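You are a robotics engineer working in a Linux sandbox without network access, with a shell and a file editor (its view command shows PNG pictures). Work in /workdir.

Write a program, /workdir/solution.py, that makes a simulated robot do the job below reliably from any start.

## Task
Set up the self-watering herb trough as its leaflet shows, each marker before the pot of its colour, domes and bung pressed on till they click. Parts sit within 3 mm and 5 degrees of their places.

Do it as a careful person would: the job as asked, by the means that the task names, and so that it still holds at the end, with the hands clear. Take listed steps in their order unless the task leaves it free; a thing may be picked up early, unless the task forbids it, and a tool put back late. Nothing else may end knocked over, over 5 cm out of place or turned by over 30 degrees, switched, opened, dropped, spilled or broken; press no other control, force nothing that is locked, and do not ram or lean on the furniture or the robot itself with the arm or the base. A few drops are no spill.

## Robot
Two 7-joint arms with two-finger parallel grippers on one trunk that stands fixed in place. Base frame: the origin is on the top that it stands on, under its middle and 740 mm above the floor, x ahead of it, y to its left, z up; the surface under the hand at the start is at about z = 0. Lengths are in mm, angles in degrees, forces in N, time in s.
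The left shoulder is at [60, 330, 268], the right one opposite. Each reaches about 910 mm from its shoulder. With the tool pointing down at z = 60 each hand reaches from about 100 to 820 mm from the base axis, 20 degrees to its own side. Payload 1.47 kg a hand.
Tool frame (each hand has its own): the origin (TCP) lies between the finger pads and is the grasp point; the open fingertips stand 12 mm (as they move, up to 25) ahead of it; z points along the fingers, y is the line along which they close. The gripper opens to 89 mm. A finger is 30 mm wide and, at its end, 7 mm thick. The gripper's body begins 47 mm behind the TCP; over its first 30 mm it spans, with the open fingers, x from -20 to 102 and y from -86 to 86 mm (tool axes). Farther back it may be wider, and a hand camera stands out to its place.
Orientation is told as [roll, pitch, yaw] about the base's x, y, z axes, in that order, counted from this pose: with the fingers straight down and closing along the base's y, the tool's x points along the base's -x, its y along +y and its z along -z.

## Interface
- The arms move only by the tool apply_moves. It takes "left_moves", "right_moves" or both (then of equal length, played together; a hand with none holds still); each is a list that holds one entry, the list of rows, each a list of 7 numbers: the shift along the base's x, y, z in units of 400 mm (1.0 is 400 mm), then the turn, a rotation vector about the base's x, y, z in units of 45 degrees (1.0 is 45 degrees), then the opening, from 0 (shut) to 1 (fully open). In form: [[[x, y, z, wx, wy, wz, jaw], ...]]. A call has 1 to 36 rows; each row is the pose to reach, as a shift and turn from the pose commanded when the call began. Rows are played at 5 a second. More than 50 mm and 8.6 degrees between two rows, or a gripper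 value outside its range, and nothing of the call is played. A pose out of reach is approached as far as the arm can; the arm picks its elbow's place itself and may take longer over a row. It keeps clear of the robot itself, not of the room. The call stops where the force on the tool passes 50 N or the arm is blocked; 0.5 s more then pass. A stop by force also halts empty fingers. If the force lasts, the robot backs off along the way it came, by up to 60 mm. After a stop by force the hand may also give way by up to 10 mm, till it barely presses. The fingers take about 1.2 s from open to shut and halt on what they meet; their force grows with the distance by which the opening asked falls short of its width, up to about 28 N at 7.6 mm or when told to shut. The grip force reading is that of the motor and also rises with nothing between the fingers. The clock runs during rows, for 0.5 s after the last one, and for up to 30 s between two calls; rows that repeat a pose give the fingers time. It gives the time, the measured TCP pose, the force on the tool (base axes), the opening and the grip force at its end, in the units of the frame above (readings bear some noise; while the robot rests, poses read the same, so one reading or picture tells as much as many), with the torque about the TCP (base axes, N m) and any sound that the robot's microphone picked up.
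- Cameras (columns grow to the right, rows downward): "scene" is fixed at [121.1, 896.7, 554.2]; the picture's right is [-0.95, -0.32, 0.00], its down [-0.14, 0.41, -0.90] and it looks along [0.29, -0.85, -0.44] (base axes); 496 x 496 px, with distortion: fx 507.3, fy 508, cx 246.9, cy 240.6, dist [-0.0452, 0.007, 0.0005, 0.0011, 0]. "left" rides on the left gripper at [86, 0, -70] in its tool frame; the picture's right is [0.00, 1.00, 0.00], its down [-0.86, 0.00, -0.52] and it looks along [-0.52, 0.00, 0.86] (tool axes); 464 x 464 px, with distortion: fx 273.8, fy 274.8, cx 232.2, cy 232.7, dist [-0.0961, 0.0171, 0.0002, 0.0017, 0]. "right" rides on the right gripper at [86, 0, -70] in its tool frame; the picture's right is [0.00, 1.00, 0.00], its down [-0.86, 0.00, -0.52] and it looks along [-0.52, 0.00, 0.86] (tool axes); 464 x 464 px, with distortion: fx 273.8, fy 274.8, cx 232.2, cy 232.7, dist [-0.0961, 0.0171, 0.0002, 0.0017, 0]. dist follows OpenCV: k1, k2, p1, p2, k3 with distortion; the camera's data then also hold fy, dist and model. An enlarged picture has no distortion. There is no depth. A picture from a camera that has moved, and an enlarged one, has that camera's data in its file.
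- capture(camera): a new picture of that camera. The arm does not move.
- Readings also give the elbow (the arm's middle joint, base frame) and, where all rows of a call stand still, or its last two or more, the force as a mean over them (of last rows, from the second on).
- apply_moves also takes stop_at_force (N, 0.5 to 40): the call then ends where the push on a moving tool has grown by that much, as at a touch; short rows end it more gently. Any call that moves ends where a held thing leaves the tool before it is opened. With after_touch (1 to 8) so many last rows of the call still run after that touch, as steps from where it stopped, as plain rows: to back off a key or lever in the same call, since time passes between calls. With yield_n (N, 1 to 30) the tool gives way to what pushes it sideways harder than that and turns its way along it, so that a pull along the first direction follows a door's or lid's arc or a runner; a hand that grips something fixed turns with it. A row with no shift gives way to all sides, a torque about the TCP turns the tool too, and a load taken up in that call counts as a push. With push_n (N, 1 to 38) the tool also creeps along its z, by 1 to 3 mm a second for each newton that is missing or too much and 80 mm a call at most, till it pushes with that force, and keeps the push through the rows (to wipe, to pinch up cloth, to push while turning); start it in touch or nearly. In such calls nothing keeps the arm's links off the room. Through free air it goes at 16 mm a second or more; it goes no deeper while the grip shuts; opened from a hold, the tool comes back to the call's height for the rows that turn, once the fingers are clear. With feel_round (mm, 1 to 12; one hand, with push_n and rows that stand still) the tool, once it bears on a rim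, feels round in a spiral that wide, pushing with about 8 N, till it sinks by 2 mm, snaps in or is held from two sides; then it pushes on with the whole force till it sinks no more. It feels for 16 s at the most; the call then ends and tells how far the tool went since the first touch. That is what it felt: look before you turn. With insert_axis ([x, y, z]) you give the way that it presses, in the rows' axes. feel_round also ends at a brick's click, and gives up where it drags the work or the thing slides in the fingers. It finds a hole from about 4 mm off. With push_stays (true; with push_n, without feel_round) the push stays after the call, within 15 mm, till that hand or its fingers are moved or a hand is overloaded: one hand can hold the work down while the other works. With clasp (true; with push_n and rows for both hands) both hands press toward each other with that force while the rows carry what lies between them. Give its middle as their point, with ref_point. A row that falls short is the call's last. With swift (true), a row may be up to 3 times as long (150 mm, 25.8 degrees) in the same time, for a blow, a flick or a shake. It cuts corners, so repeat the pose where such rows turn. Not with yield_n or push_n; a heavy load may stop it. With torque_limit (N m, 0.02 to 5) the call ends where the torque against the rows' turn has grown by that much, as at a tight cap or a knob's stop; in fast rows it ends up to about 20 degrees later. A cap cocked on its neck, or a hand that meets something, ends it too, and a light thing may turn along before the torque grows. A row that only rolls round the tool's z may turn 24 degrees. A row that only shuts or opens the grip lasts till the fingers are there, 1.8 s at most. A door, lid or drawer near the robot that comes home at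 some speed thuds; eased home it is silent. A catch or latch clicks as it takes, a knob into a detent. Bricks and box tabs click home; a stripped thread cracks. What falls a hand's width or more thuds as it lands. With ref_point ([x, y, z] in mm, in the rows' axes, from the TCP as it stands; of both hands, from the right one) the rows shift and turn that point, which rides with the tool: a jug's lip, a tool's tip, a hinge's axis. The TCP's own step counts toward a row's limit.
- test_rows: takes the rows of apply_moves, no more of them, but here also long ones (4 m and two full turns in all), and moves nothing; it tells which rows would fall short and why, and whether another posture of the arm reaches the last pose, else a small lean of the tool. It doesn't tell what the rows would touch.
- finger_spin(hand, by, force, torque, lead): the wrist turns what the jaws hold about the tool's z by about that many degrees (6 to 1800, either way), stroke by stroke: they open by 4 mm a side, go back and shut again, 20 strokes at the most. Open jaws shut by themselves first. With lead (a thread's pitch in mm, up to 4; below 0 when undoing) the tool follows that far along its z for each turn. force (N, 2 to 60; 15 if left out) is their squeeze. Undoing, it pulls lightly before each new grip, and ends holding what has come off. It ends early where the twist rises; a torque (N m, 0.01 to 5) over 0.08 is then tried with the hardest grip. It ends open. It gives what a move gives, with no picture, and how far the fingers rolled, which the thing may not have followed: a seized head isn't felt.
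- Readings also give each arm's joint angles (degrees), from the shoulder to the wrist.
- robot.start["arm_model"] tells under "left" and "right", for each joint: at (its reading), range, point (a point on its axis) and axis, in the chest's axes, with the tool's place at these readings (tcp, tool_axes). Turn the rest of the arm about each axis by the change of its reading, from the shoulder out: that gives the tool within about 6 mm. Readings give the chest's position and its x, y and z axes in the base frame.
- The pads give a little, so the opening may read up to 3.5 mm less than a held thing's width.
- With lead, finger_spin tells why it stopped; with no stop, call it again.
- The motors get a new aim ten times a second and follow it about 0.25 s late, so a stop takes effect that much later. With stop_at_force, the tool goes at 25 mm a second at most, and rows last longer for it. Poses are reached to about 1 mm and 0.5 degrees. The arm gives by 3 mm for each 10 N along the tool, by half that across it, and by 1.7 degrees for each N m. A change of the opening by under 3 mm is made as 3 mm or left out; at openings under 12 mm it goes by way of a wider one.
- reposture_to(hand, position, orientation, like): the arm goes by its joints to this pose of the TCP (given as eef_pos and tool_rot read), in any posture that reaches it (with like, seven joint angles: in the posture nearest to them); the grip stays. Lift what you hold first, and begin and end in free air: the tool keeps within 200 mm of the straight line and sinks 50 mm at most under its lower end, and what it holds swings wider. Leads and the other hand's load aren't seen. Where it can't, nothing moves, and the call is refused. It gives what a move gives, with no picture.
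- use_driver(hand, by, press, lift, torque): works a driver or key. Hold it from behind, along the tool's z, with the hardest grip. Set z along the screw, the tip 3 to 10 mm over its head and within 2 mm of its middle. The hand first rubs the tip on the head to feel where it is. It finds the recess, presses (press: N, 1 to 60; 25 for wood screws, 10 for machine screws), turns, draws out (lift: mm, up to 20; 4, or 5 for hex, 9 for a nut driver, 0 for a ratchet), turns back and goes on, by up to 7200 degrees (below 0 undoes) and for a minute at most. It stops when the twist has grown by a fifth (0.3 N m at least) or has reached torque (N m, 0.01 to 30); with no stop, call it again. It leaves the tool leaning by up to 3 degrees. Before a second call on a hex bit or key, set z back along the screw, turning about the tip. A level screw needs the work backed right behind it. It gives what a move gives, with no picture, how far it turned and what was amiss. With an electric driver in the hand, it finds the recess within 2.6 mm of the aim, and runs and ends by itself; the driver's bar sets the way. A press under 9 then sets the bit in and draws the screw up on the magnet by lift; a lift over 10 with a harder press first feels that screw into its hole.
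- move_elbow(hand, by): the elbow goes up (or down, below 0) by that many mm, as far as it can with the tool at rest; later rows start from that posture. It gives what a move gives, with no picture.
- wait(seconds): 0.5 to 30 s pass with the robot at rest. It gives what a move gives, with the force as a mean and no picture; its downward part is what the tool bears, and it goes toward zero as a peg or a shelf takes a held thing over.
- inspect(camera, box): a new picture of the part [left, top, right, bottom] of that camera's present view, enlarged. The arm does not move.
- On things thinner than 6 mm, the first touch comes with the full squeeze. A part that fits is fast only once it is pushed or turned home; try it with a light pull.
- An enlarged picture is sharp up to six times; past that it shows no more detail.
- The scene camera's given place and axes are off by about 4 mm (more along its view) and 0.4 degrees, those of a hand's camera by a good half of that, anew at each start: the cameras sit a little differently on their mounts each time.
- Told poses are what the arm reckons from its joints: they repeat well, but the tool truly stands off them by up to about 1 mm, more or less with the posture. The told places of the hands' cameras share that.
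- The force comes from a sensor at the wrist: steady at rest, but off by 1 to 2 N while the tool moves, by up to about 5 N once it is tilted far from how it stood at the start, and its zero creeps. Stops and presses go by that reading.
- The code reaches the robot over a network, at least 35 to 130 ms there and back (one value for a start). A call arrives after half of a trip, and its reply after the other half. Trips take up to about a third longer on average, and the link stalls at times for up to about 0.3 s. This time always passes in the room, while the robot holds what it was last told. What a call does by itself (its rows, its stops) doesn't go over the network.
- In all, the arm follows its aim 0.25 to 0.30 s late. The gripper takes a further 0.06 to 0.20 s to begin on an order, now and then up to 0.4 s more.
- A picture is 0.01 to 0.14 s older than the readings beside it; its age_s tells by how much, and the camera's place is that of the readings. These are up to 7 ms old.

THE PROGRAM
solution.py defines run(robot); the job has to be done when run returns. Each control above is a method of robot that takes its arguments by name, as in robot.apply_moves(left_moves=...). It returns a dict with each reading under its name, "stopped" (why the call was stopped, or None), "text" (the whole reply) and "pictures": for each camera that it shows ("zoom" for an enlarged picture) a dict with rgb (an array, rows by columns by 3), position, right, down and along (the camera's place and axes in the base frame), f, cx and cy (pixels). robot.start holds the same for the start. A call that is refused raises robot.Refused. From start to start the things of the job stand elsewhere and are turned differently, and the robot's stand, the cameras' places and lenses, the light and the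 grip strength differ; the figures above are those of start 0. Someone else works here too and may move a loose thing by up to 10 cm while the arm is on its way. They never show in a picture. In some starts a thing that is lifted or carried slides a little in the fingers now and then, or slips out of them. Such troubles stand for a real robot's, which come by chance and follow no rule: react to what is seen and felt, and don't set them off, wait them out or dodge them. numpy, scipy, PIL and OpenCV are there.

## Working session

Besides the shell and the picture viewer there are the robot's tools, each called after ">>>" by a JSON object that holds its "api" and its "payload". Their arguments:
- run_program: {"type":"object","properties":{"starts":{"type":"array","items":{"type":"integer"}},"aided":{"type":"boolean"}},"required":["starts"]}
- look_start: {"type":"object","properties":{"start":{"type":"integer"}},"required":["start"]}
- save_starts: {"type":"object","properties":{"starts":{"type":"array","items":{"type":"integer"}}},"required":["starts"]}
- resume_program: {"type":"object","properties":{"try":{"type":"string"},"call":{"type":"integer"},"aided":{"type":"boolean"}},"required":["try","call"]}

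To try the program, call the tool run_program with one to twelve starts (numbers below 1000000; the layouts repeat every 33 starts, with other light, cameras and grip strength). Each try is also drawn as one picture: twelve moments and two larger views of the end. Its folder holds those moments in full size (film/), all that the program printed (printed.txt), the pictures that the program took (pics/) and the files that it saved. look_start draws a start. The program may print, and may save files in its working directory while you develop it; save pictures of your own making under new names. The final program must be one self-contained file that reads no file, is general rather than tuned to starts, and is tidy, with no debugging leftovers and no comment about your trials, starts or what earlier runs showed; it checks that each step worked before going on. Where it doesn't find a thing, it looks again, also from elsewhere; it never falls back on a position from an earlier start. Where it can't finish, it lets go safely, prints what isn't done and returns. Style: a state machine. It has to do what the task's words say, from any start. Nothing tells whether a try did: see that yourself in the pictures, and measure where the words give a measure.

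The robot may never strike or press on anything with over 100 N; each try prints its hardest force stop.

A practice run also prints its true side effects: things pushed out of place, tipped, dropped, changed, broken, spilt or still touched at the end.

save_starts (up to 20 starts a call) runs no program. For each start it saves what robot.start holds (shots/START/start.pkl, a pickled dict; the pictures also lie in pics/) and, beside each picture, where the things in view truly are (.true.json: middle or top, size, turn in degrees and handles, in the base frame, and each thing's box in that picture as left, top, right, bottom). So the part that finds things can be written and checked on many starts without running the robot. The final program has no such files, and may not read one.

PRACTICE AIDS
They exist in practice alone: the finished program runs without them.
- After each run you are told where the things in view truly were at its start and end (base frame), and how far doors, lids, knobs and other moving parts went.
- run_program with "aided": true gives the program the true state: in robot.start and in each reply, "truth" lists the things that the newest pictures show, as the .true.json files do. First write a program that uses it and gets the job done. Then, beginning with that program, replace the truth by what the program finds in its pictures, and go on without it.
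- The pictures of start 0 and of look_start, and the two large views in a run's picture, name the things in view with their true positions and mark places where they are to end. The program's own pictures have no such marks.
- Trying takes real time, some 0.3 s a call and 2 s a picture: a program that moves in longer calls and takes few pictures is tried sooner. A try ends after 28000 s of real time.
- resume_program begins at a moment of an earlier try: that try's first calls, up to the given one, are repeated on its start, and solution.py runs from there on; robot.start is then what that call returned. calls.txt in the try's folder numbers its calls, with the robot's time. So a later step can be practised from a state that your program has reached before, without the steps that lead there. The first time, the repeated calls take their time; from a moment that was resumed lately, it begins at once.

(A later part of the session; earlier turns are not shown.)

```bash
cd /workdir; mkdir -p dev; cat > dev/ov.py <<'E'
import pickle, json, numpy as np, cv2
def truth(s):
    T={}
    for c in ['scene','left','right']:
        for t in json.load(open(f'shots/{s}/pics/000_{c}.true.json'))['things']:
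            T[(t['name'],tuple(t.get('centre',t.get('top',[0]))))]=t
    return list(T.values())
if __name__=='__main__':
  for s in range(40):
    d=pickle.load(open(f'shots/{s}/start.pkl','rb'))
    p=d['pictures']['scene']
    print(s,'cam',p['position'],p['f'],p['rgb'].shape,'L',d['left_eef_pos'],'R',d['right_eef_pos'],d['chest position'],d['pictures']['left']['f'])
    print('    ',' | '.join(f"{t['name'].replace('seedling ','').replace('stoneware ','')[:9]} {t['centre'][0]:.0f},{t['centre'][1]:.0f}"+(f" y{t['yaw']:.0f}" if any(k in t['name'] for k in ['trough','mint marker','float']) else '') for t in sorted(truth(s),key=lambda t:t['name'])))
E
sleep 5; python3 dev/ov.py
```

```text
0 cam [121.1 896.7 554.2] 507.3 (496, 496, 3) L [352.2, 170.3, 340.0] R [370.1, -126.1, 317.4] [0.0, -0.1, 268.1] 273.8
     basil mar 202,-347 | basil pot 440,335 | filler bu 425,-175 | level flo 202,155 y-82 | mint mark 170,-190 y-78 | mint pot 567,421 | dome 339,-506 | dome 289,-384 | dome 568,-304 | trough 341,26 y-91 | thyme mar 186,-268 | thyme pot 193,14 | trough de 480,25 y-90 | wick stic 181,304 | wick stic 188,254 | wick stic 195,205
1 cam [  74.4 -814.5  691.3] 566.7 (496, 496, 3) L [493.2, 364.0, 255.8] R [390.7, -31.8, 295.6] [-0.1, -0.1, 268.1] 273.8
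     basil mar 282,-326 | basil pot 383,353 | filler bu 375,-209 | herb trou 646,75 y-90 | level flo 172,287 y-110 | mint mark 252,-169 y-79 | mint pot 309,500 | dome 493,-236 | dome 424,-422 | trough 213,65 y-91 | thyme mar 267,-247 | thyme pot 387,215 | trough de 399,-7 y-87 | wick stic 222,428 | wick stic 205,381 | wick stic 188,334
2 cam [ -787.4 -1094.9  1345.8] 646.2 (496, 496, 3) L [362.3, 150.4, 347.6] R [430.2, -276.5, 336.8] [-0.0, -0.0, 267.8] 273.8
     basil mar 321,-508 | basil pot 559,258 | filler bu 472,-380 | level flo 364,178 y-63 | mint mark 269,-356 y-71 | mint pot 166,433 | dome 54,-560 | dome 422,-270 | dome 527,-470 | trough 196,-81 y-106 | thyme mar 295,-432 | thyme pot 467,203 | trough de 396,-72 y-88 | wick stic 295,311 | wick stic 318,267 | wick stic 341,222
3 cam [  80.9  408.3 1143.7] 415.9 (496, 496, 3) L [461.5, 407.2, 298.6] R [387.1, -58.9, 283.2] [0.0, 0.1, 267.9] 273.8
     basil mar 302,-314 | basil pot 199,536 | filler bu 252,-405 | level flo 308,288 y-74 | mint mark 263,-159 y-76 | mint pot 485,504 | dome 422,-173 | dome 42,-161 | dome 433,-419 | trough 338,84 y-91 | thyme mar 282,-237 | trough de 480,75 y-90 | wick bloc 287,360 | wick stic 267,432 | wick stic 281,384 | wick stic 294,336
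4 cam [ -41.    10.7 1459. ] 516.2 (496, 496, 3) L [462.1, 22.4, 311.5] R [90.5, -729.4, 275.1] [0.0, -0.1, 268.1] 273.8
     basil mar 256,-633 | basil pot 560,140 | filler bu 430,-511 | level flo 289,8 y-61 | mint mark 282,-475 y-99 | mint pot 393,9 | dome 143,-559 | dome 370,-601 | dome 556,-590 | trough 246,-204 y92 | thyme mar 269,-554 | thyme pot 405,176 | trough de 433,-237 y-104 | wick stic 216,140 | wick stic 240,96 | wick stic 264,52
5 cam [-92.1 -10.9 785.2] 220.5 (496, 496, 3) L [410.7, 213.0, 269.1] R [368.6, -132.5, 358.4] [-0.0, -0.0, 268.0] 273.8
     basil pot 397,377 | filler bu 297,-392 | level flo 352,126 y-87 | mint mark 218,-319 y-111 | mint pot 250,281 | dome 527,-378 | dome 344,-580 | dome 324,-266 | trough 177,-54 y89 | thyme mar 188,-394 | thyme pot 548,240 | trough de 453,-140 y-85 | wick bloc 349,201 | wick stic 345,276 | wick stic 347,226 | wick stic 350,176
6 cam [-106.5  -17.8  781. ] 250.1 (496, 496, 3) L [462.8, -6.1, 274.8] R [233.3, -691.3, 328.2] [0.2, 0.0, 268.0] 273.8
     basil mar 199,-555 | basil pot 359,100 | filler bu 314,-351 | level flo 211,54 y-74 | mint mark 216,-396 y-96 | mint pot 375,342 | dome 199,-715 | dome 331,-492 | dome 398,-673 | trough 109,-169 y13 | thyme mar 208,-475 | thyme pot 379,237 | trough de 368,-119 y-101 | wick stic 169,198 | wick stic 183,150 | wick stic 197,102
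7 cam [  51.7   -1.2 1145.3] 488.7 (496, 496, 3) L [425.1, 389.0, 257.1] R [461.2, -37.4, 350.0] [0.0, 0.2, 268.0] 273.8
     basil mar 237,-390 | basil pot 535,441 | filler bu 313,37 | level flo 250,286 y-69 | mint mark 214,-231 y-82 | mint pot 369,413 | dome 467,-294 | dome 365,-302 | dome 88,-212 | trough 162,22 y-82 | thyme mar 226,-310 | thyme pot 374,233 | trough de 416,-37 y-88 | wick stic 196,426 | wick stic 214,380 | wick stic 232,333
8 cam [127.3 917.7 478.5] 509.2 (496, 496, 3) L [350.5, 351.6, 358.9] R [462.5, 20.9, 303.1] [0.1, 0.1, 268.0] 273.8
     basil pot 548,396 | filler bu 510,-172 | herb trou 651,88 y-91 | level flo 195,264 y-98 | mint mark 155,-47 y-89 | mint pot 439,485 | dome 357,-167 | dome 242,-332 | dome 422,-274 | trough 345,96 y89 | thyme mar 157,-127 | thyme pot 351,374 | trough de 480,75 y-90 | wick stic 215,413 | wick stic 208,363 | wick stic 202,314
9 cam [ -35.4  325.9 1179.2] 443.2 (496, 496, 3) L [86.9, 729.8, 296.7] R [388.3, 53.2, 357.9] [0.1, -0.2, 267.8] 273.8
     basil mar 237,-366 | basil pot 262,584 | filler bu 114,-161 | level flo 210,326 y-88 | mint mark 259,-207 y-98 | mint pot 476,326 | dome 394,-274 | dome 441,-160 | dome 521,-271 | trough 256,88 y-113 | thyme mar 248,-287 | thyme pot 308,355 | trough de 465,53 y-97 | wick stic 205,476 | wick stic 207,426 | wick stic 208,376
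10 cam [ -420.9 -1233.3  1465.8] 646.2 (496, 496, 3) L [356.2, 163.0, 355.6] R [375.8, -110.1, 337.1] [-0.1, 0.1, 268.2] 273.8
     basil mar 237,-507 | basil pot 216,393 | filler bu 356,-377 | level flo 206,108 y-61 | mint mark 206,-350 y-79 | mint pot 336,349 | dome 188,-178 | dome 419,-499 | dome 458,-625 | trough 333,-116 y-85 | thyme mar 222,-429 | thyme pot 371,188 | trough de 480,-125 y-90 | wick stic 134,240 | wick stic 158,196 | wick stic 182,152
11 cam [  38.1 -807.4  676.8] 601.3 (496, 496, 3) L [402.9, 409.8, 301.2] R [389.9, -30.6, 275.1] [0.1, 0.1, 267.9] 273.8
     basil mar 234,-354 | basil pot 155,485 | filler bu 484,-229 | level flo 302,341 y-84 | mint mark 223,-195 y-86 | mint pot 515,421 | dome 330,-397 | dome 380,-280 | trough 300,52 y-91 | thyme mar 229,-274 | thyme pot 409,376 | trough de 468,138 y-93 | wick bloc 294,415 | wick stic 287,490 | wick stic 292,440 | wick stic 297,390
12 cam [ -12.9   61.5 1120.3] 427.4 (496, 496, 3) L [410.7, 515.2, 340.2] R [458.6, 62.6, 273.8] [0.1, 0.0, 268.0] 273.8
     basil mar 253,-267 | basil pot 182,566 | filler bu 155,-42 | level flo 357,375 y-86 | mint mark 263,-107 y-94 | mint pot 451,548 | dome 358,-91 | dome 164,-148 | dome 454,-65 | trough 264,163 y-63 | thyme mar 258,-187 | thyme pot 445,422 | trough de 480,175 y-90 | wick stic 346,524 | wick stic 350,474 | wick stic 353,425
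13 cam [  85.8  -40.7 1190.5] 437.2 (496, 496, 3) L [462.4, 268.2, 254.4] R [423.2, -187.6, 299.6] [-0.1, 0.1, 267.8] 273.8
     basil mar 210,-416 | basil pot 433,283 | filler bu 540,-347 | level flo 303,248 y-84 | mint mark 207,-256 y-89 | mint pot 471,378 | dome 343,-295 | dome 423,-545 | dome 398,-396 | trough 279,-32 y-105 | thyme mar 208,-336 | thyme pot 133,198 | trough de 484,-30 y-91 | wick stic 287,397 | wick stic 292,348 | wick stic 298,298
14 cam [  -42.5 -1099.5  1043.9] 646.2 (496, 496, 3) L [390.7, 27.7, 323.4] R [428.9, -422.0, 340.9] [0.0, 0.1, 267.9] 273.8
     basil mar 194,-576 | basil pot 367,57 | filler bu 343,-437 | level flo 255,70 y-99 | mint mark 220,-419 y-99 | mint pot 482,107 | dome 428,-405 | dome 628,-458 | dome 451,-618 | trough 272,-195 y-78 | thyme mar 207,-498 | thyme pot 429,252 | trough de 463,-199 y-88 | wick stic 278,218 | wick stic 271,169 | wick stic 263,119
15 cam [-824.4 1237.8 1147. ] 646.2 (496, 496, 3) L [377.2, 428.5, 339.7] R [390.0, 36.6, 319.3] [0.0, 0.1, 267.9] 273.8
     basil mar 205,-247 | basil pot 211,559 | filler bu 151,-39 | level flo 354,374 y-69 | mint mark 211,-87 y-92 | mint pot 451,333 | dome 52,-184 | dome 538,-243 | dome 382,-287 | trough 262,132 y-85 | thyme mar 208,-167 | thyme pot 73,131 | trough de 430,125 y-90 | wick stic 301,514 | wick stic 319,468 | wick stic 336,421
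16 cam [ -95.2 -561.  1423.9] 574.9 (496, 496, 3) L [462.6, -10.1, 351.4] R [403.2, -520.0, 324.3] [0.1, -0.0, 268.0] 273.8
     basil mar 198,-617 | basil pot 438,133 | filler bu 605,-568 | level flo 264,-22 y-77 | mint mark 124,-475 y-62 | mint pot 256,229 | dome 315,-454 | dome 492,-503 | dome 489,-671 | trough 241,-231 y109 | thyme mar 161,-546 | thyme pot 453,-9 | trough de 474,-224 y-89 | wick stic 229,124 | wick stic 240,76 | wick stic 252,27
17 cam [-195.4  542.5 1015.7] 453.2 (496, 496, 3) L [377.3, 268.5, 321.1] R [388.1, -55.7, 354.4] [0.1, 0.0, 267.8] 273.8
     basil mar 248,-371 | basil pot 69,97 | filler bu 211,-45 | level flo 294,281 y-92 | mint mark 259,-212 y-94 | mint pot 440,322 | dome 374,-366 | dome 344,-165 | dome 91,-218 | trough 327,52 y-94 | thyme mar 253,-291 | thyme pot 301,554 | trough de 480,25 y-90 | wick stic 298,431 | wick stic 297,381 | wick stic 296,331
18 cam [-727.3 2061.1 1290.8] 646.2 (496, 496, 3) L [68.5, 729.9, 252.2] R [462.7, 13.3, 283.3] [0.0, -0.2, 268.0] 273.8
     basil mar 138,-212 | basil pot 460,633 | filler bu 362,-274 | herb trou 587,223 y-91 | level flo 231,447 y-87 | mint pot 294,726 | dome 34,110 | dome 393,116 | dome 346,8 | trough 246,217 y-89 | thyme mar 158,-135 | thyme pot 53,553 | trough de 385,342 y87 | wick stic 224,597 | wick stic 226,547 | wick stic 229,497
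19 cam [  90.2 -304.8 1171.1] 431.8 (496, 496, 3) L [462.7, 6.1, 266.4] R [204.0, -703.6, 252.8] [0.1, -0.1, 268.1] 273.8
     basil mar 279,-578 | basil pot 402,47 | filler bu 385,-557 | level flo 278,14 y-87 | mint mark 311,-421 y-102 | mint pot 390,142 | dome 574,-540 | dome 167,-397 | dome 403,-436 | trough 304,-200 y-93 | thyme mar 295,-500 | thyme pot 94,114 | trough de 450,-200 y86 | wick stic 269,163 | wick stic 272,114 | wick stic 275,64
20 cam [ -83.6  174.2 1103.8] 479.7 (496, 496, 3) L [417.9, 287.0, 269.5] R [375.5, -111.3, 336.5] [0.2, 0.0, 267.9] 273.8
     basil mar 290,-474 | basil pot 394,424 | filler bu 441,-461 | level flo 265,200 y-90 | mint mark 305,-315 y-96 | mint pot 533,277 | dome 401,-233 | dome 160,-231 | dome 475,-374 | trough 162,44 y-87 | thyme mar 298,-394 | thyme pot 420,214 | trough de 375,0 y56 | wick stic 265,350 | wick stic 265,300 | wick stic 265,250
21 cam [-99.3  -7.3 784.9] 257.0 (496, 496, 3) L [373.8, 116.4, 352.8] R [343.2, -188.2, 353.4] [-0.1, -0.2, 267.8] 273.8
     basil pot 518,213 | filler bu 105,-207 | herb trou 599,-62 y-91 | level flo 73,69 y-115 | mint mark 242,-371 y-114 | mint pot 262,409 | dome 357,-600 | dome 328,-318 | dome 470,-372 | trough 270,-71 y-89 | thyme mar 209,-444 | thyme pot 249,213 | trough de 429,-119 y-90 | wick stic 135,206 | wick stic 115,160 | wick stic 94,115
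22 cam [   3.5 -178.2 1186.9] 415.3 (496, 496, 3) L [463.0, -5.2, 258.7] R [67.8, -730.3, 356.1] [-0.0, 0.1, 268.1] 273.8
     basil mar 281,-623 | basil pot 355,84 | filler bu 290,-728 | level flo 120,-2 y-118 | mint mark 295,-463 y-95 | mint pot 441,277 | dome 425,-517 | dome 185,-383 | dome 157,-504 | trough 334,-235 y-90 | thyme mar 288,-543 | thyme pot 152,-234 | trough de 471,-240 y-92 | wick stic 190,131 | wick stic 167,86 | wick stic 143,42
23 cam [ -54.3 -573.4 1436.5] 555.6 (496, 496, 3) L [497.7, -28.0, 296.1] R [72.3, -730.4, 336.6] [0.1, 0.0, 268.1] 273.8
     basil mar 237,-631 | basil pot 126,-43 | filler bu 140,-489 | level flo 268,12 y-88 | mint mark 249,-472 y-94 | mint pot 455,131 | dome 351,-450 | dome 622,-509 | dome 384,-591 | trough 320,-205 y-96 | thyme mar 243,-551 | thyme pot 357,158 | trough de 467,-235 y-92 | wick stic 263,162 | wick stic 265,112 | wick stic 266,62
24 cam [   60.3 -1211.1   336.9] 517.0 (496, 496, 3) L [462.8, -12.3, 270.8] R [238.0, -688.6, 300.6] [0.1, -0.2, 268.0] 273.8
     basil mar 171,-610 | basil pot 492,138 | filler bu 466,-398 | level flo 220,-22 y-63 | mint mark 111,-462 y-68 | mint pot 472,277 | dome 510,-683 | dome 292,-585 | dome 368,-490 | trough 285,-232 y-91 | thyme mar 141,-536 | thyme pot 332,62 | trough de 444,-190 y-100 | wick stic 152,112 | wick stic 175,68 | wick stic 197,23
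25 cam [ -35.2  140.5 1125.4] 423.0 (496, 496, 3) L [462.3, 293.9, 308.3] R [439.4, -145.2, 268.5] [-0.0, 0.0, 268.1] 273.8
     basil mar 277,-419 | basil pot 172,182 | filler bu 197,-300 | level flo 278,194 y-101 | mint mark 290,-259 y-95 | mint pot 183,411 | dome 430,-301 | dome 456,-473 | dome 313,-551 | trough 273,-34 y-97 | thyme mar 284,-339 | thyme pot 487,300 | trough de 431,59 y88 | wick stic 308,341 | wick stic 298,292 | wick stic 288,243
26 cam [-91.8  -9.7 792.2] 271.8 (496, 496, 3) L [375.0, 112.9, 337.4] R [427.3, -179.0, 282.1] [-0.0, 0.0, 268.1] 273.8
     basil pot 409,142 | filler bu 308,-434 | herb trou 649,-141 y-89 | level flo 273,85 y-59 | mint mark 199,-368 y-106 | mint pot 470,305 | dome 176,-182 | dome 598,-424 | dome 408,-590 | trough 333,-152 y-90 | thyme pot 362,374 | trough de 480,-125 y-90 | wick bloc 234,149 | wick stic 195,213 | wick stic 221,170 | wick stic 247,128
27 cam [-230.8 -360.5 1498.6] 551.9 (496, 496, 3) L [388.5, -47.3, 301.2] R [88.5, -728.9, 291.3] [0.2, 0.1, 268.0] 273.8
     basil mar 209,-580 | basil pot 49,-190 | filler bu 467,-480 | level flo 280,71 y-118 | mint mark 207,-420 y-89 | mint pot 506,212 | dome 376,-458 | dome 67,-456 | dome 225,-682 | trough 282,-158 y-87 | thyme mar 208,-500 | thyme pot 133,224 | trough de 426,-181 y-90 | wick stic 351,203 | wick stic 328,159 | wick stic 304,115
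28 cam [ -78.9  -64.6 1133.4] 425.8 (496, 496, 3) L [480.7, 113.7, 272.2] R [400.2, -232.1, 318.8] [0.1, -0.0, 268.0] 273.8
     basil mar 252,-417 | basil pot 157,-98 | filler bu 182,-356 | level flo 269,198 y-100 | mint mark 257,-257 y-92 | mint pot 173,105 | dome 483,-268 | dome 422,-386 | dome 324,-553 | trough 324,-19 y-94 | thyme mar 255,-337 | thyme pot 496,338 | trough de 472,-34 y-91 | wick stic 296,346 | wick stic 287,297 | wick stic 278,247
29 cam [ -356.6 -1009.2  1572.8] 646.2 (496, 496, 3) L [380.0, 92.9, 353.8] R [371.7, -276.9, 320.9] [-0.1, 0.0, 267.9] 273.8
     basil mar 288,-555 | basil pot 346,377 | filler bu 528,-487 | level flo 353,113 y-85 | mint mark 278,-396 y-86 | mint pot 183,256 | dome 424,-426 | dome 63,-509 | dome 459,-583 | trough 272,-106 y-76 | thyme mar 283,-476 | thyme pot 478,89 | trough de 455,-168 y-98 | wick stic 341,263 | wick stic 345,213 | wick stic 349,163
30 cam [  20.4  337.1 1181.7] 402.1 (496, 496, 3) L [250.3, 682.7, 272.8] R [462.0, -19.8, 330.9] [0.1, 0.1, 268.0] 273.8
     basil mar 259,-321 | basil pot 529,468 | filler bu 237,-431 | level flo 262,344 y-101 | mint mark 270,-162 y-94 | mint pot 397,436 | dome 160,-176 | dome 531,-232 | dome 424,-268 | trough 248,66 y113 | thyme mar 264,-242 | thyme pot 470,345 | trough de 456,89 y-90 | wick stic 292,491 | wick stic 282,442 | wick stic 272,393
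31 cam [ -48.8  138.8 1126.9] 402.8 (496, 496, 3) L [346.0, 307.5, 335.0] R [462.2, -22.3, 257.9] [0.1, -0.1, 267.9] 273.8
     basil mar 236,-413 | basil pot 523,375 | filler bu 301,-240 | level flo 213,234 y-92 | mint mark 213,-254 y-82 | mint pot 389,359 | dome 424,-262 | dome 502,-368 | dome 53,-207 | trough 259,19 y-73 | thyme mar 225,-333 | thyme pot 325,514 | trough de 430,25 y-90 | wick stic 218,384 | wick stic 216,334 | wick stic 215,284
32 cam [ 103.3 -989.6  740.8] 553.5 (496, 496, 3) L [434.6, 158.8, 288.0] R [415.0, -205.5, 256.5] [0.1, -0.1, 268.0] 273.8
     basil mar 285,-623 | basil pot 353,138 | filler bu 366,-363 | herb trou 653,-151 y-90 | mint mark 292,-463 y-92 | mint pot 331,304 | dome 199,-202 | dome 566,-563 | dome 170,-421 | trough 339,-170 y-92 | thyme mar 288,-543 | thyme pot 514,115 | trough de 480,-175 y-90 | wick stic 149,86 | wick stic 137,37 | wick stic 125,-11
33 cam [ -47.6   74.5 1153.5] 426.8 (496, 496, 3) L [416.2, 203.1, 306.3] R [354.4, -166.8, 344.7] [-0.0, -0.1, 267.9] 273.8
     basil mar 202,-346 | basil pot 440,335 | filler bu 425,-175 | level flo 202,155 y-82 | mint mark 170,-190 y-78 | mint pot 567,421 | dome 339,-506 | dome 289,-384 | dome 568,-304 | trough 341,26 y-91 | thyme mar 186,-268 | thyme pot 193,14 | trough de 480,25 y-90 | wick stic 181,304 | wick stic 188,254 | wick stic 195,205
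34 cam [-101.4    5.   783. ] 258.5 (496, 496, 3) L [437.2, 393.1, 252.7] R [461.6, -32.5, 353.5] [0.1, -0.1, 268.1] 273.8
     basil mar 283,-326 | basil pot 383,353 | filler bu 375,-209 | herb trou 646,75 y-90 | level flo 172,287 y-110 | mint mark 252,-169 y-79 | mint pot 309,500 | dome 493,-236 | dome 424,-422 | dome 37,-217 | trough 213,65 y-91 | thyme mar 267,-247 | thyme pot 387,215 | trough de 399,-7 y-87 | wick bloc 197,357 | wick stic 188,334
35 cam [-300.7 -117.4 1533.9] 561.8 (496, 496, 3) L [375.4, 112.1, 333.3] R [422.3, -190.4, 307.4] [0.0, -0.0, 268.1] 273.8
     basil mar 321,-508 | basil pot 559,258 | filler bu 472,-380 | herb trou 596,-75 y-90 | level flo 364,178 y-63 | mint mark 269,-356 y-71 | dome 54,-560 | dome 422,-270 | dome 527,-470 | trough 196,-81 y-106 | thyme mar 295,-432 | thyme pot 467,203 | trough de 396,-72 y-88 | wick stic 295,311 | wick stic 318,267 | wick stic 341,222
36 cam [  37.2  142.1 1252.6] 465.1 (496, 496, 3) L [242.3, 686.2, 359.3] R [462.1, -22.3, 350.9] [-0.1, 0.0, 267.9] 273.8
     basil mar 302,-314 | basil pot 199,536 | filler bu 252,-405 | level flo 308,288 y-74 | mint mark 263,-159 y-76 | mint pot 485,504 | dome 422,-173 | dome 42,-161 | dome 433,-419 | trough 338,84 y-91 | thyme mar 282,-237 | thyme pot 161,167 | trough de 480,75 y-90 | wick stic 267,432 | wick stic 281,384 | wick stic 294,336
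37 cam [  94.  -968.9  847.4] 425.6 (496, 496, 3) L [462.9, 2.3, 325.9] R [90.3, -729.4, 312.3] [-0.1, -0.0, 268.0] 273.8
     basil mar 256,-633 | basil pot 560,140 | filler bu 430,-511 | herb trou 652,-212 y-90 | level flo 289,8 y-61 | mint mark 282,-475 y-99 | mint pot 393,9 | dome 143,-559 | dome 370,-601 | dome 556,-590 | trough 246,-204 y92 | thyme mar 269,-554 | thyme pot 405,176 | trough de 433,-237 y-104 | wick stic 240,96 | wick stic 264,52
38 cam [ -85.8   41.  1109.4] 421.6 (496, 496, 3) L [419.8, 194.6, 305.1] R [418.4, -197.9, 291.0] [-0.0, 0.1, 268.0] 273.8
     basil pot 397,377 | filler bu 297,-392 | level flo 352,126 y-87 | mint mark 218,-319 y-111 | mint pot 250,281 | dome 527,-378 | dome 344,-580 | dome 324,-266 | trough 177,-54 y89 | thyme mar 188,-394 | thyme pot 548,240 | trough de 453,-140 y-85 | wick bloc 349,201 | wick stic 345,276 | wick stic 347,226 | wick stic 350,176
39 cam [-103.2  -19.7  783.9] 249.8 (496, 496, 3) L [498.7, 22.1, 279.7] R [118.2, -725.6, 267.3] [-0.0, -0.1, 268.0] 273.8
     basil mar 199,-555 | basil pot 359,100 | filler bu 313,-351 | level flo 211,54 y-74 | mint mark 216,-396 y-96 | mint pot 375,342 | dome 199,-715 | dome 331,-493 | dome 398,-673 | trough 109,-169 y13 | thyme mar 208,-475 | thyme pot 379,237 | trough de 368,-119 y-101 | wick stic 169,198 | wick stic 183,150 | wick stic 197,102
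```

```bash
cd /workdir; cat > dev/mont.py <<'E'
import sys,cv2,numpy as np
def mont(files,out,cols=3,size=None,labels=None):
    ims=[cv2.imread(f) if isinstance(f,str) else f for f in files]
    if size is None: size=max(max(i.shape[:2]) for i in ims)
    o=[]
    for k,i in enumerate(ims):
        s=size/max(i.shape[:2]); j=cv2.resize(i,None,fx=s,fy=s,interpolation=cv2.INTER_AREA if s<1 else cv2.INTER_CUBIC) if s!=1 else i.copy()
        c=np.zeros((size,size,3),np.uint8); c[:j.shape[0],:j.shape[1]]=j[:size,:size]
        l=labels[k] if labels else (files[k][-30:] if isinstance(files[k],str) else str(k))
        cv2.putText(c,l,(3,12),0,0.4,(0,0,0),3);cv2.putText(c,l,(3,12),0,0.4,(0,255,255),1)
        o.append(c)
    while len(o)%cols:o.append(np.zeros_like(o[0]))
    cv2.imwrite(out,np.vstack([np.hstack(o[i:i+cols]) for i in range(0,len(o),cols)]))
if __name__=='__main__':
    mont(sys.argv[4:],sys.argv[1],int(sys.argv[2]),int(sys.argv[3]) or None)
E
python3 dev/mont.py /tmp/m.png 4 0 $(for s in 2 3 4 5 6 7 8 9 10 15 18 24; do echo shots/$s/pics/000_scene.png; done)
```

```text
(no output)
```

View /tmp/m.png

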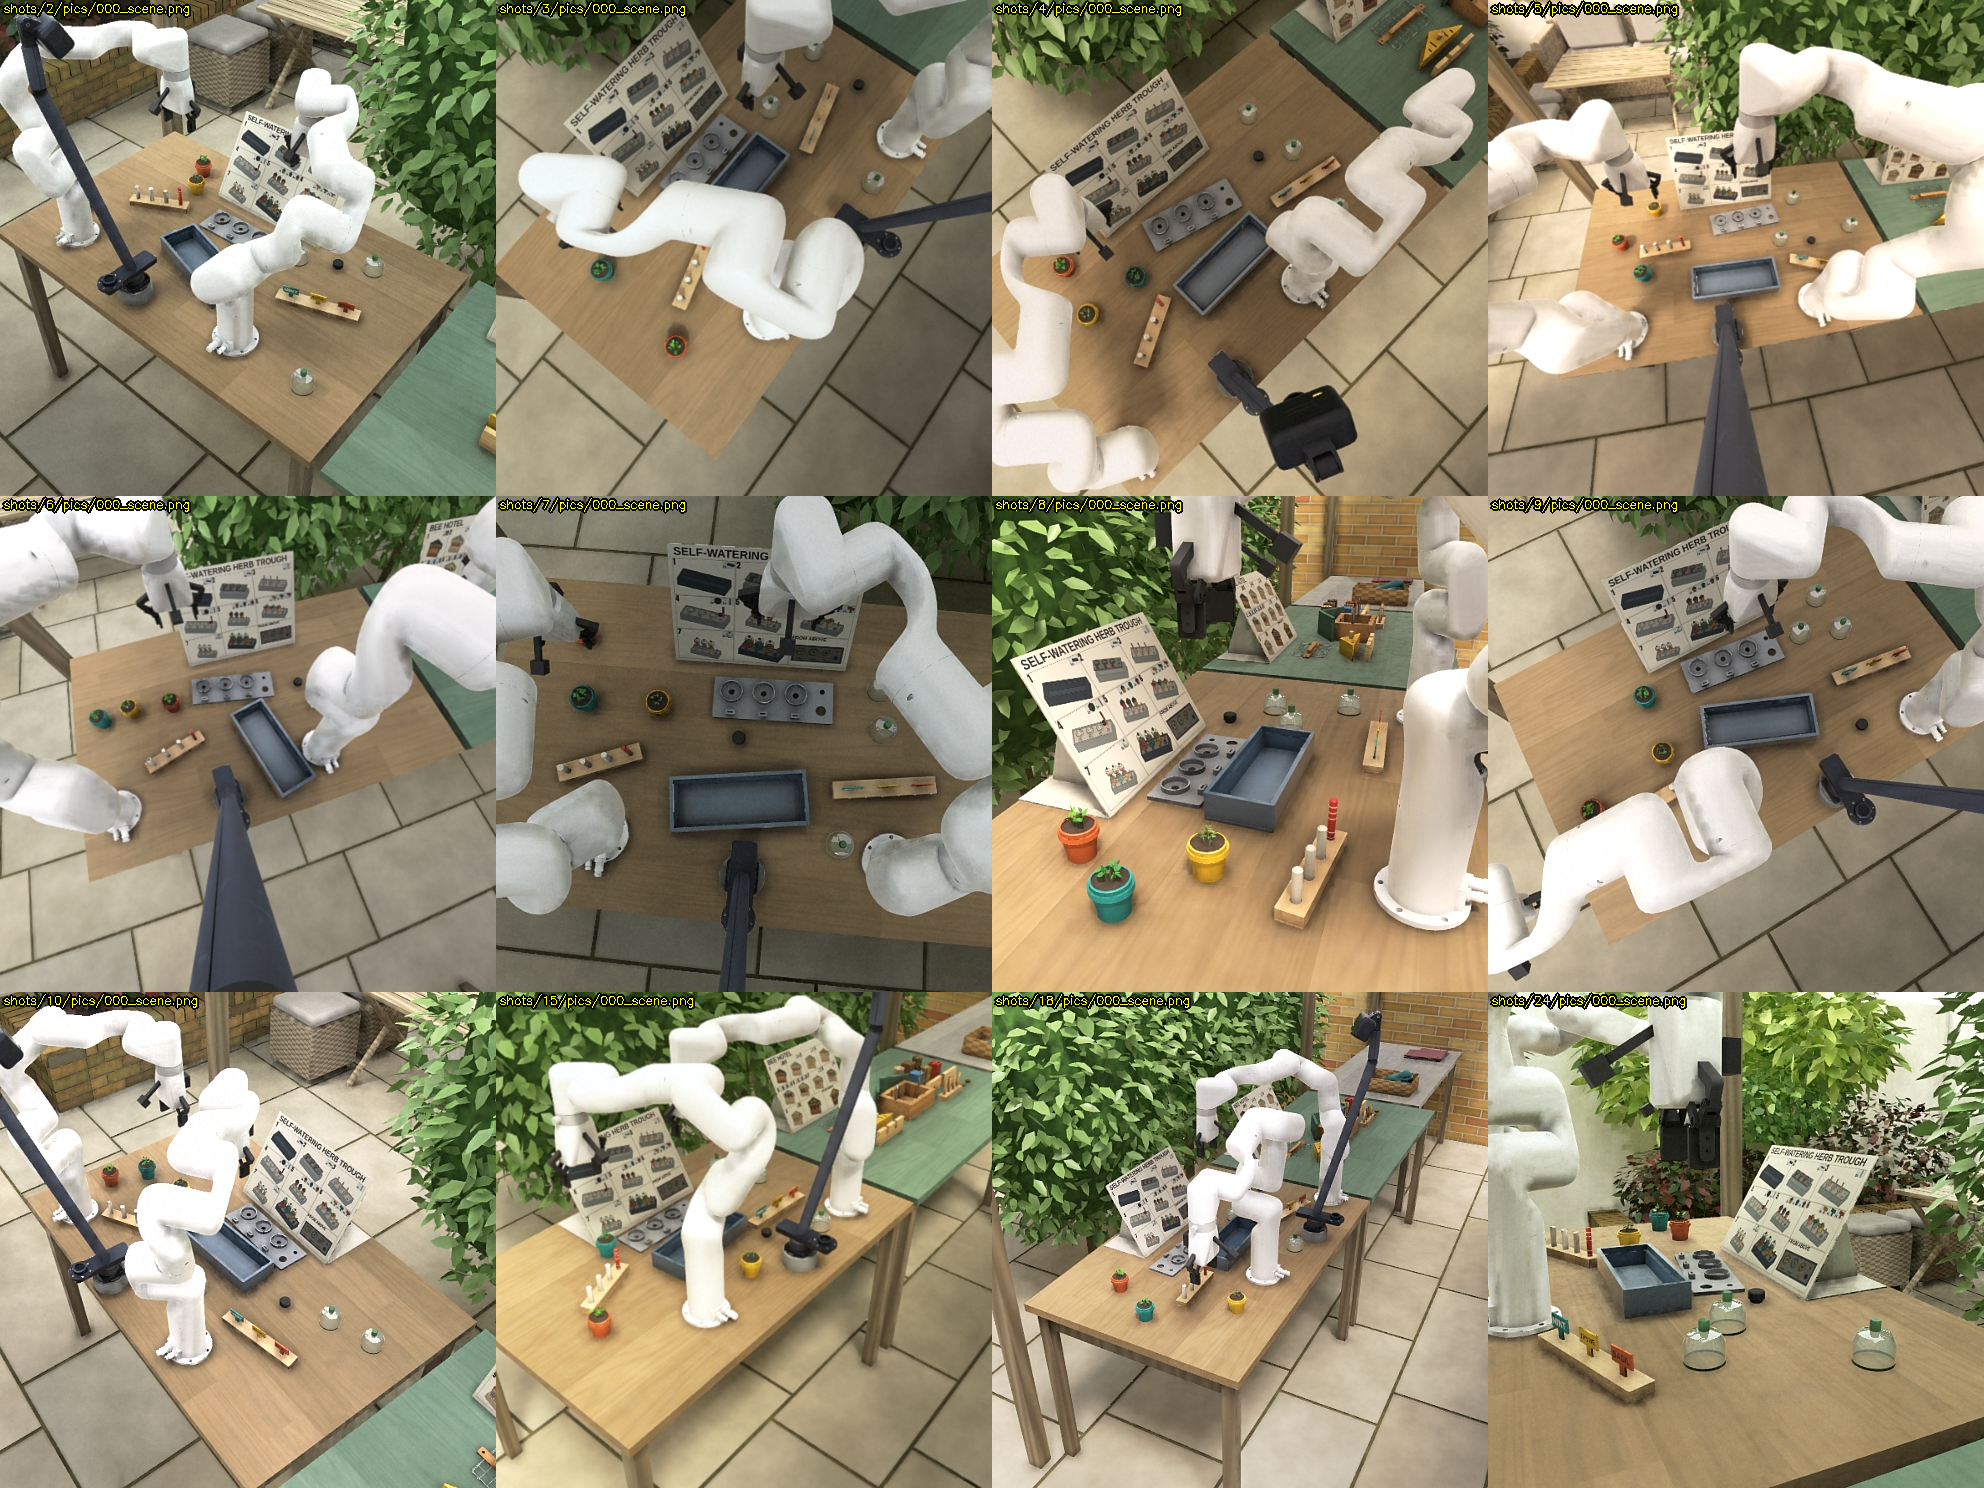

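```bash
cd /workdir; python3 - <<'E'
import sys; sys.path.insert(0,'dev')
from ov import truth
for s in range(40):
    for t in truth(s):
        if 'leaflet' in t['name'] or 'block' in t['name']: print(s,t)
print(set(t['name'] for s in range(40) for t in truth(s)))
print(set((t['name'],tuple(t['size'])) for s in range(40) for t in truth(s)))
E
cat > solution.py <<'E'
import numpy as np
from scipy.spatial.transform import Rotation as Rot
R0=np.diag([-1.,1,-1])
def rotm(rpy): return Rot.from_euler('xyz',rpy,degrees=True).as_matrix()@R0
def goto(robot,last,hand,p,rpy,jaw=1.0):
    p0=np.array(last[hand+'_eef_pos']); r0=rotm(last[hand+'_tool_rot'])
    d=np.array(p)-p0; w=Rot.from_matrix(rotm(rpy)@r0.T).as_rotvec(degrees=True)
    n=int(max(1,np.ceil(np.linalg.norm(d)/45),np.ceil(np.linalg.norm(w)/8)))
    rows=[[*(d*k/n/400),*(w*k/n/45),jaw] for k in range(1,n+1)]
    return robot.apply_moves(**{hand+'_moves':[rows]})
def run(robot):
    r=robot.start
    r=goto(robot,r,'left',[350,350,340],[0,0,0])
    print(r['text'], r.keys(), r['pictures'].keys())
    r=goto(robot,r,'right',[400,25,300],[0,-30,0])
    print(r['text'])
    for box in [(100,100,364,364),(100,100,232,232),(232,100,364,232),(100,232,232,364),(232,232,364,364)]:
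        z=robot.inspect(camera='right',box=list(box))
    print(z['text'], z.keys(), {k:{a:(b if a!='rgb' else b.shape) for a,b in v.items()} for k,v in z['pictures'].items()})
    c=robot.capture(camera='right')
    print(c['text'],c.keys())
    print(robot.test_rows(right_moves=[[[0.1,0,0,0,0,0,1],[2,0,0,0,0,0,1]]]))
    print([a for a in dir(robot) if not a.startswith('_')])
E
```

```text
1 {'name': 'herb trough leaflet', 'centre': [646.0, 75.0, 133.0], 'size': [420.0, 193.0, 265.0], 'yaw': -90.0, 'tilt': 0, 'foot_top_z': [0.0, 265.0], 'box': [141, 246, 480, 435]}
3 {'name': 'wick block', 'centre': [287.0, 360.0, 11.0], 'size': [200.0, 40.0, 22.0], 'yaw': -74.0, 'tilt': 0, 'foot_top_z': [0.0, 22.0]}
5 {'name': 'wick block', 'centre': [349.0, 201.0, 11.0], 'size': [200.0, 40.0, 22.0], 'yaw': -87.0, 'tilt': 0, 'foot_top_z': [0.0, 22.0], 'box': [383, 107, 478, 145]}
8 {'name': 'herb trough leaflet', 'centre': [651.0, 88.0, 133.0], 'size': [420.0, 193.0, 265.0], 'yaw': -91.0, 'tilt': 0, 'foot_top_z': [0.0, 265.0], 'box': [93, 206, 479, 417]}
11 {'name': 'wick block', 'centre': [294.0, 415.0, 11.0], 'size': [200.0, 40.0, 22.0], 'yaw': -84.0, 'tilt': 0, 'foot_top_z': [0.0, 22.0]}
18 {'name': 'herb trough leaflet', 'centre': [587.0, 223.0, 133.0], 'size': [420.0, 193.0, 265.0], 'yaw': -91.0, 'tilt': 0, 'foot_top_z': [0.0, 265.0], 'box': [231, 168, 479, 444]}
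21 {'name': 'herb trough leaflet', 'centre': [599.0, -62.0, 133.0], 'size': [420.0, 193.0, 265.0], 'yaw': -91.0, 'tilt': 0, 'foot_top_z': [0.0, 265.0], 'box': [167, 228, 480, 429]}
26 {'name': 'herb trough leaflet', 'centre': [649.0, -141.0, 133.0], 'size': [420.0, 193.0, 265.0], 'yaw': -89.0, 'tilt': 0, 'foot_top_z': [0.0, 265.0], 'box': [73, 231, 441, 435]}
26 {'name': 'wick block', 'centre': [234.0, 149.0, 11.0], 'size': [200.0, 40.0, 22.0], 'yaw': -59.0, 'tilt': 0, 'foot_top_z': [0.0, 22.0], 'box': [446, -5, 472, 45]}
32 {'name': 'herb trough leaflet', 'centre': [653.0, -151.0, 133.0], 'size': [420.0, 193.0, 265.0], 'yaw': -90.0, 'tilt': 0, 'foot_top_z': [0.0, 265.0], 'box': [94, 249, 451, 416]}
34 {'name': 'herb trough leaflet', 'centre': [646.0, 75.0, 133.0], 'size': [420.0, 193.0, 265.0], 'yaw': -90.0, 'tilt': 0, 'foot_top_z': [0.0, 265.0], 'box': [141, 190, 480, 400]}
34 {'name': 'wick block', 'centre': [197.0, 357.0, 11.0], 'size': [200.0, 40.0, 22.0], 'yaw': -110.0, 'tilt': 0, 'foot_top_z': [0.0, 22.0]}
35 {'name': 'herb trough leaflet', 'centre': [596.0, -75.0, 133.0], 'size': [420.0, 193.0, 265.0], 'yaw': -90.0, 'tilt': 0, 'foot_top_z': [0.0, 265.0], 'box': [136, 198, 480, 429]}
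37 {'name': 'herb trough leaflet', 'centre': [652.0, -212.0, 133.0], 'size': [420.0, 193.0, 265.0], 'yaw': -90.0, 'tilt': 0, 'foot_top_z': [0.0, 265.0], 'box': [342, 345, 477, 417]}
38 {'name': 'wick block', 'centre': [349.0, 201.0, 11.0], 'size': [200.0, 40.0, 22.0], 'yaw': -87.0, 'tilt': 0, 'foot_top_z': [0.0, 22.0], 'box': [459, 85, 477, 122]}
{'thyme marker', 'level float', 'seedling dome', 'wick stick', 'stoneware trough', 'filler bung', 'basil marker', 'wick block', 'herb trough leaflet', 'trough deck', 'mint seedling pot', 'mint marker', 'thyme seedling pot', 'basil seedling pot'}
{('filler bung', (32.0, 32.0, 22.0)), ('wick stick', (14.0, 14.0, 67.0)), ('thyme seedling pot', (60.0, 60.0, 76.0)), ('wick block', (200.0, 40.0, 22.0)), ('mint seedling pot', (60.0, 60.0, 76.0)), ('basil seedling pot', (60.0, 60.0, 76.0)), ('basil marker', (46.0, 3.0, 48.0)), ('seedling dome', (62.0, 62.0, 63.0)), ('mint marker', (46.0, 3.0, 48.0)), ('trough deck', (290.0, 104.0, 20.0)), ('herb trough leaflet', (420.0, 193.0, 265.0)), ('level float', (12.0, 12.0, 85.0)), ('thyme marker', (46.0, 3.0, 48.0)), ('stoneware trough', (308.0, 122.0, 53.0))}
```

>>> {"api": "run_program", "payload": {"starts": [0], "aided": true}}

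```text
start 0: the program ran to its end; ended at 4 s after 9 calls; force stops 0; side effects: none; picture: runs/004_start0/film.png
truly, at the start (base frame, mm): stoneware trough middle [341.0, 26.0, 27.0], turned -91.0 degrees; trough deck middle [480.0, 25.0, 10.0], turned -90.0 degrees; wick stick middle [181.0, 304.0, 39.0], turned -82.0 degrees; basil seedling pot middle [440.0, 335.0, 38.0], turned 117.0 degrees; basil marker middle [202.0, -347.0, 29.0], turned -78.0 degrees; wick stick middle [188.0, 254.0, 39.0], turned -82.0 degrees; mint seedling pot middle [567.0, 421.0, 38.0], turned -94.0 degrees; mint marker middle [170.0, -190.0, 29.0], turned -78.0 degrees; wick stick middle [195.0, 205.0, 39.0], turned -82.0 degrees; thyme seedling pot middle [193.0, 14.0, 38.0], turned 31.0 degrees; thyme marker middle [186.0, -268.0, 29.0], turned -78.0 degrees; level float middle [202.0, 155.0, 48.0], turned -82.0 degrees; seedling dome middle [339.0, -506.0, 32.0], turned -49.0 degrees; seedling dome middle [289.0, -384.0, 32.0], turned 27.0 degrees; seedling dome middle [568.0, -304.0, 32.0], turned -156.0 degrees; filler bung middle [425.0, -175.0, 11.0], turned -22.0 degrees
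truly, at the end (base frame, mm): stoneware trough middle [341.0, 26.0, 27.0], turned -91.0 degrees; trough deck middle [480.0, 25.0, 10.0], turned -90.0 degrees; wick stick middle [181.0, 304.0, 39.0], turned -82.0 degrees; basil seedling pot middle [440.0, 335.0, 38.0], turned 117.0 degrees; basil marker middle [202.0, -347.0, 29.0], turned -78.0 degrees; wick stick middle [188.0, 254.0, 39.0], turned -82.0 degrees; mint seedling pot middle [567.0, 421.0, 38.0], turned -94.0 degrees; mint marker middle [170.0, -190.0, 29.0], turned -78.0 degrees; wick stick middle [195.0, 205.0, 39.0], turned -82.0 degrees; thyme seedling pot middle [193.0, 14.0, 38.0], turned 31.0 degrees; thyme marker middle [186.0, -268.0, 29.0], turned -78.0 degrees; level float middle [202.0, 155.0, 48.0], turned -82.0 degrees; seedling dome middle [339.0, -506.0, 32.0], turned -49.0 degrees; seedling dome middle [289.0, -384.0, 32.0], turned 27.0 degrees; seedling dome middle [568.0, -304.0, 32.0], turned -156.0 degrees; filler bung middle [425.0, -175.0, 11.0], turned -22.0 degrees
m and 0.0 degrees; no clear posture reaches the last pose from here)', 'right hand would fall short': 'row 2 (row 2: the arm is stretched; short by 434.0 mm and 0.0 degrees; no clear posture reaches the last pose from here)', 'truth': [{'name': 'stoneware trough', 'centre': [341.0, 26.0, 27.0], 'size': [308.0, 122.0, 53.0], 'yaw': -91.0, 'tilt': 0, 'foot_top_z': [0.0, 53.0]}, {'name': 'trough deck', 'centre': [480.0, 25.0, 10.0], 'size': [290.0, 104.0, 20.0], 'yaw': -90.0, 'tilt': 0, 'foot_top_z': [0.0, 20.0]}, {'name': 'wick stick', 'centre': [181.0, 304.0, 39.0], 'size': [14.0, 14.0, 67.0], 'yaw': -82.0, 'tilt': 0, 'foot_top_z': [5.0, 72.0]}, {'name': 'basil seedling pot', 'centre': [440.0, 335.0, 38.0], 'size': [60.0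, 60.0, 76.0], 'yaw': 117.0, 'tilt': 0, 'foot_top_z': [0.0, 76.0]}, {'name': 'basil marker', 'centre': [202.0, -347.0, 29.0], 'size': [46.0, 3.0, 48.0], 'yaw': -78.0, 'tilt': 1, 'foot_top_z': [5.0, 53.0]}, {'name': 'wick stick', 'centre': [188.0, 254.0, 39.0], 'size': [14.0, 14.0, 67.0], 'yaw': -82.0, 'tilt': 0, 'foot_top_z': [5.0, 72.0]}, {'name': 'mint seedling pot', 'centre': [567.0, 421.0, 38.0], 'size': [60.0, 60.0, 76.0], 'yaw': -94.0, 'tilt': 0, 'foot_top_z': [0.0, 76.0]}, {'name': 'mint marker', 'centre': [170.0, -190.0, 29.0], 'size': [46.0, 3.0, 48.0], 'yaw': -78.0, 'tilt': 1, 'foot_top_z': [5.0, 53.0]}, {'name': 'wick stick', 'centre': [195.0, 205.0, 39.0], 'size': [14.0, 14.0, 67.0], 'yaw': -82.0, 'tilt': 0, 'foot_top_z': [5.0, 72.0]}, {'name': 'thyme seedling pot', 'centre': [193.0, 14.0, 38.0], 'size': [60.0, 60.0, 76.0], 'yaw': 31.0, 'tilt': 0, 'foot_top_z': [0.0, 76.0]}, {'name': 'thyme marker', 'centre': [186.0, -268.0, 29.0], 'size': [46.0, 3.0, 48.0], 'yaw': -78.0, 'tilt': 1, 'foot_top_z': [5.0, 53.0]}, {'name': 'level float', 'centre': [202.0, 155.0, 48.0], 'size': [12.0, 12.0, 85.0], 'yaw': -82.0, 'tilt': 0, 'foot_top_z': [5.0, 90.0]}, {'name': 'seedling dome', 'centre': [339.0, -506.0, 32.0], 'size': [62.0, 62.0, 63.0], 'yaw': -49.0, 'tilt': 0, 'foot_top_z': [0.0, 63.0]}, {'name': 'seedling dome', 'centre': [289.0, -384.0, 32.0], 'size': [62.0, 62.0, 63.0], 'yaw': 27.0, 'tilt': 0, 'foot_top_z': [0.0, 63.0]}, {'name': 'seedling dome', 'centre': [568.0, -304.0, 32.0], 'size': [62.0, 62.0, 63.0], 'yaw': -156.0, 'tilt': 0, 'foot_top_z': [0.0, 63.0]}, {'name': 'filler bung', 'centre': [425.0, -175.0, 11.0], 'size': [32.0, 32.0, 22.0], 'yaw': -22.0, 'tilt': 0, 'foot_top_z': [0.0, 22.0]}], 'pictures': {}}
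['Refused', 'start']
```

```bash
cd /workdir; ls -R runs/004_start0 | head -60; cut -c1-900 runs/004_start0/printed.txt | head -90; cat runs/004_start0/calls.txt | cut -c1-200
```

```text
runs/004_start0:
calls.txt
film
film.png
pics
printed.txt
solution.py

runs/004_start0/film:
00_0s.png
01_0s.png
02_0s.png
03_0s.png
04_0s.png
05_0s.png
06_4s.png
07_4s.png
08_4s.png
09_4s.png
10_4s.png
11_4s.png

runs/004_start0/pics:
000_left.json
000_left.png
000_right.json
000_right.png
000_scene.json
000_scene.png
003_zoom.json
003_zoom.png
004_zoom.json
004_zoom.png
005_zoom.json
005_zoom.png
006_zoom.json
006_zoom.png
007_zoom.json
007_zoom.png
008_right.json
008_right.png
clock: 2.2
left_eef_pos: [350.6, 349.5, 340.3]
left_tool_rot: [-0.1, 0.0, -0.2]
left_ft_force: [0.2, 0.1, 0.2]
left_moment: [-0.02, 0.03, -0.01]
left_opening: 88.8
left_gripper_force: 0.1
left_joint angles: [51.2, -48.5, -34.1, 129.0, -24.8, 93.7, -154.9]
left_elbow: [-37.0, 496.8, 495.1]
right_eef_pos: [370.1, -126.1, 317.4]
right_tool_rot: [-0.1, 0.0, 0.2]
right_ft_force: [0.0, 0.0, -0.2]
right_moment: [0.0, 0.0, 0.0]
right_opening: 88.8
right_gripper_force: 0.0
right_joint angles: [63.3, -23.5, -24.5, 122.9, -9.8, 78.8, -137.6]
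right_elbow: [47.1, -405.0, 556.0]
left joints allow a turn about the tool's z of: [80.0, -360.0]
chest position: [0.0, -0.1, 268.1]
chest axes: [[1.0, 0.0, 0.0], [0.0, 1.0, 0.0], [0.0, 0.0, 1.0]] dict_keys(['stopped', 'text', 'clock', 'left_eef_pos', 'left_tool_rot', 'left_ft_force', 'left_moment', 'left_opening', 'left_gripper_force', 'left_joint angles', 'left_elbow', 'right_eef_pos', 'right_tool_rot', 'right_ft_force', 'right_moment', 'right_opening', 'right_gripper_force', 'right_joint angles', 'right_elbow', "left joints allow a turn about the tool's z of", 'chest position', 'chest axes', 'truth', 'pictures']) dict_keys([])
clock: 3.6
left_eef_pos: [350.5, 349.5, 340.4]
left_tool_rot: [-0.1, 0.0, -0.2]
left_ft_force: [0.1, 0.1, 0.2]
left_moment: [-0.01, 0.02, 0.0]
left_opening: 88.8
left_gripper_force: 0.2
left_joint angles: [51.1, -48.6, -34.1, 129.0, -24.8, 93.7, -154.9]
left_elbow: [-37.0, 496.8, 495.1]
right_eef_pos: [399.2, 25.2, 300.0]
right_tool_rot: [-0.1, -30.0, 0.0]
right_ft_force: [0.3, 0.5, 0.4]
right_moment: [-0.07, 0.07, -0.04]
right_opening: 88.8
right_gripper_force: 0.0
right_joint angles: [63.4, -10.5, -7.3, 123.5, -32.7, 53.8, -107.4]
right_elbow: [65.0, -335.3, 566.0]
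right joints allow a turn about the tool's z of: [290.0, -70.0]
chest position: [0.0, -0.1, 268.1]
chest axes: [[1.0, 0.0, 0.0], [0.0, 1.0, 0.0], [0.0, 0.0, 1.0]]
3.37 times; it has an f, cx and cy of its own dict_keys(['stopped', 'text', '3.37 times; it has an f, cx and cy of its own', 'truth', 'pictures']) {'zoom': {'position': array([291.4,  24.2, 317. ]), 'right': array([-1.3e-03,  1.0e+00,  3.0e-04]), 'down': array([4.823e-01, 3.000e-04, 8.760e-01]), 'along': array([ 0.876 ,  0.0013, -0.4823]), 'f': 923.0, 'cx': 0.9, 'cy': 3.0, 'age_s': 0.019, 'rgb': (464, 464, 3)}}
taken dict_keys(['stopped', 'text', 'taken', 'truth', 'pictures'])
{'stopped': None, 'text': 'right hand would fall short: row 2 (row 2: the arm is stretched; short by 434.0 mm and 0.0 degrees; no clear posture reaches the last pose from here)', 'right hand would fall short': 'row 2 (row 2: the arm is stretched; short by 434.0 mm and 0.0 degrees; no clear posture reaches the last pose from here)', 'truth': [{'name': 'stoneware trough', 'centre': [341.0, 26.0, 27.0], 'size': [308.0, 122.0, 53.0], 'yaw': -91.0, 'tilt': 0, 'foot_top_z': [0.0, 53.0]}, {'name': 'trough deck', 'centre': [480.0, 25.0, 10.0], 'size': [290.0, 104.0, 20.0], 'yaw': -90.0, 'tilt': 0, 'foot_top_z': [0.0, 20.0]}, {'name': 'wick stick', 'centre': [181.0, 304.0, 39.0], 'size': [14.0, 14.0, 67.0], 'yaw': -82.0, 'tilt': 0, 'foot_top_z': [5.0, 72.0]}, {'name': 'basil seedling pot', 'centre': [440.0, 335.0, 38.0], 'size': [60.0, 60.0, 76.0], 'yaw': 117.0, 'tilt': 0, 'foot_top_z': [0.0, 76.
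['Refused', 'start']
1 2.2 s apply_moves
2 3.6 s apply_moves
3 3.9 s inspect
4 3.9 s inspect
5 4.0 s inspect
6 4.0 s inspect
7 4.1 s inspect
8 4.2 s capture
9 4.2 s test_rows
```

```bash
cd /workdir; python3 dev/mont.py /tmp/m.png 3 600 runs/004_start0/pics/00[3-7]_zoom.png runs/004_start0/pics/008_right.png
```

```text
(no output)
```

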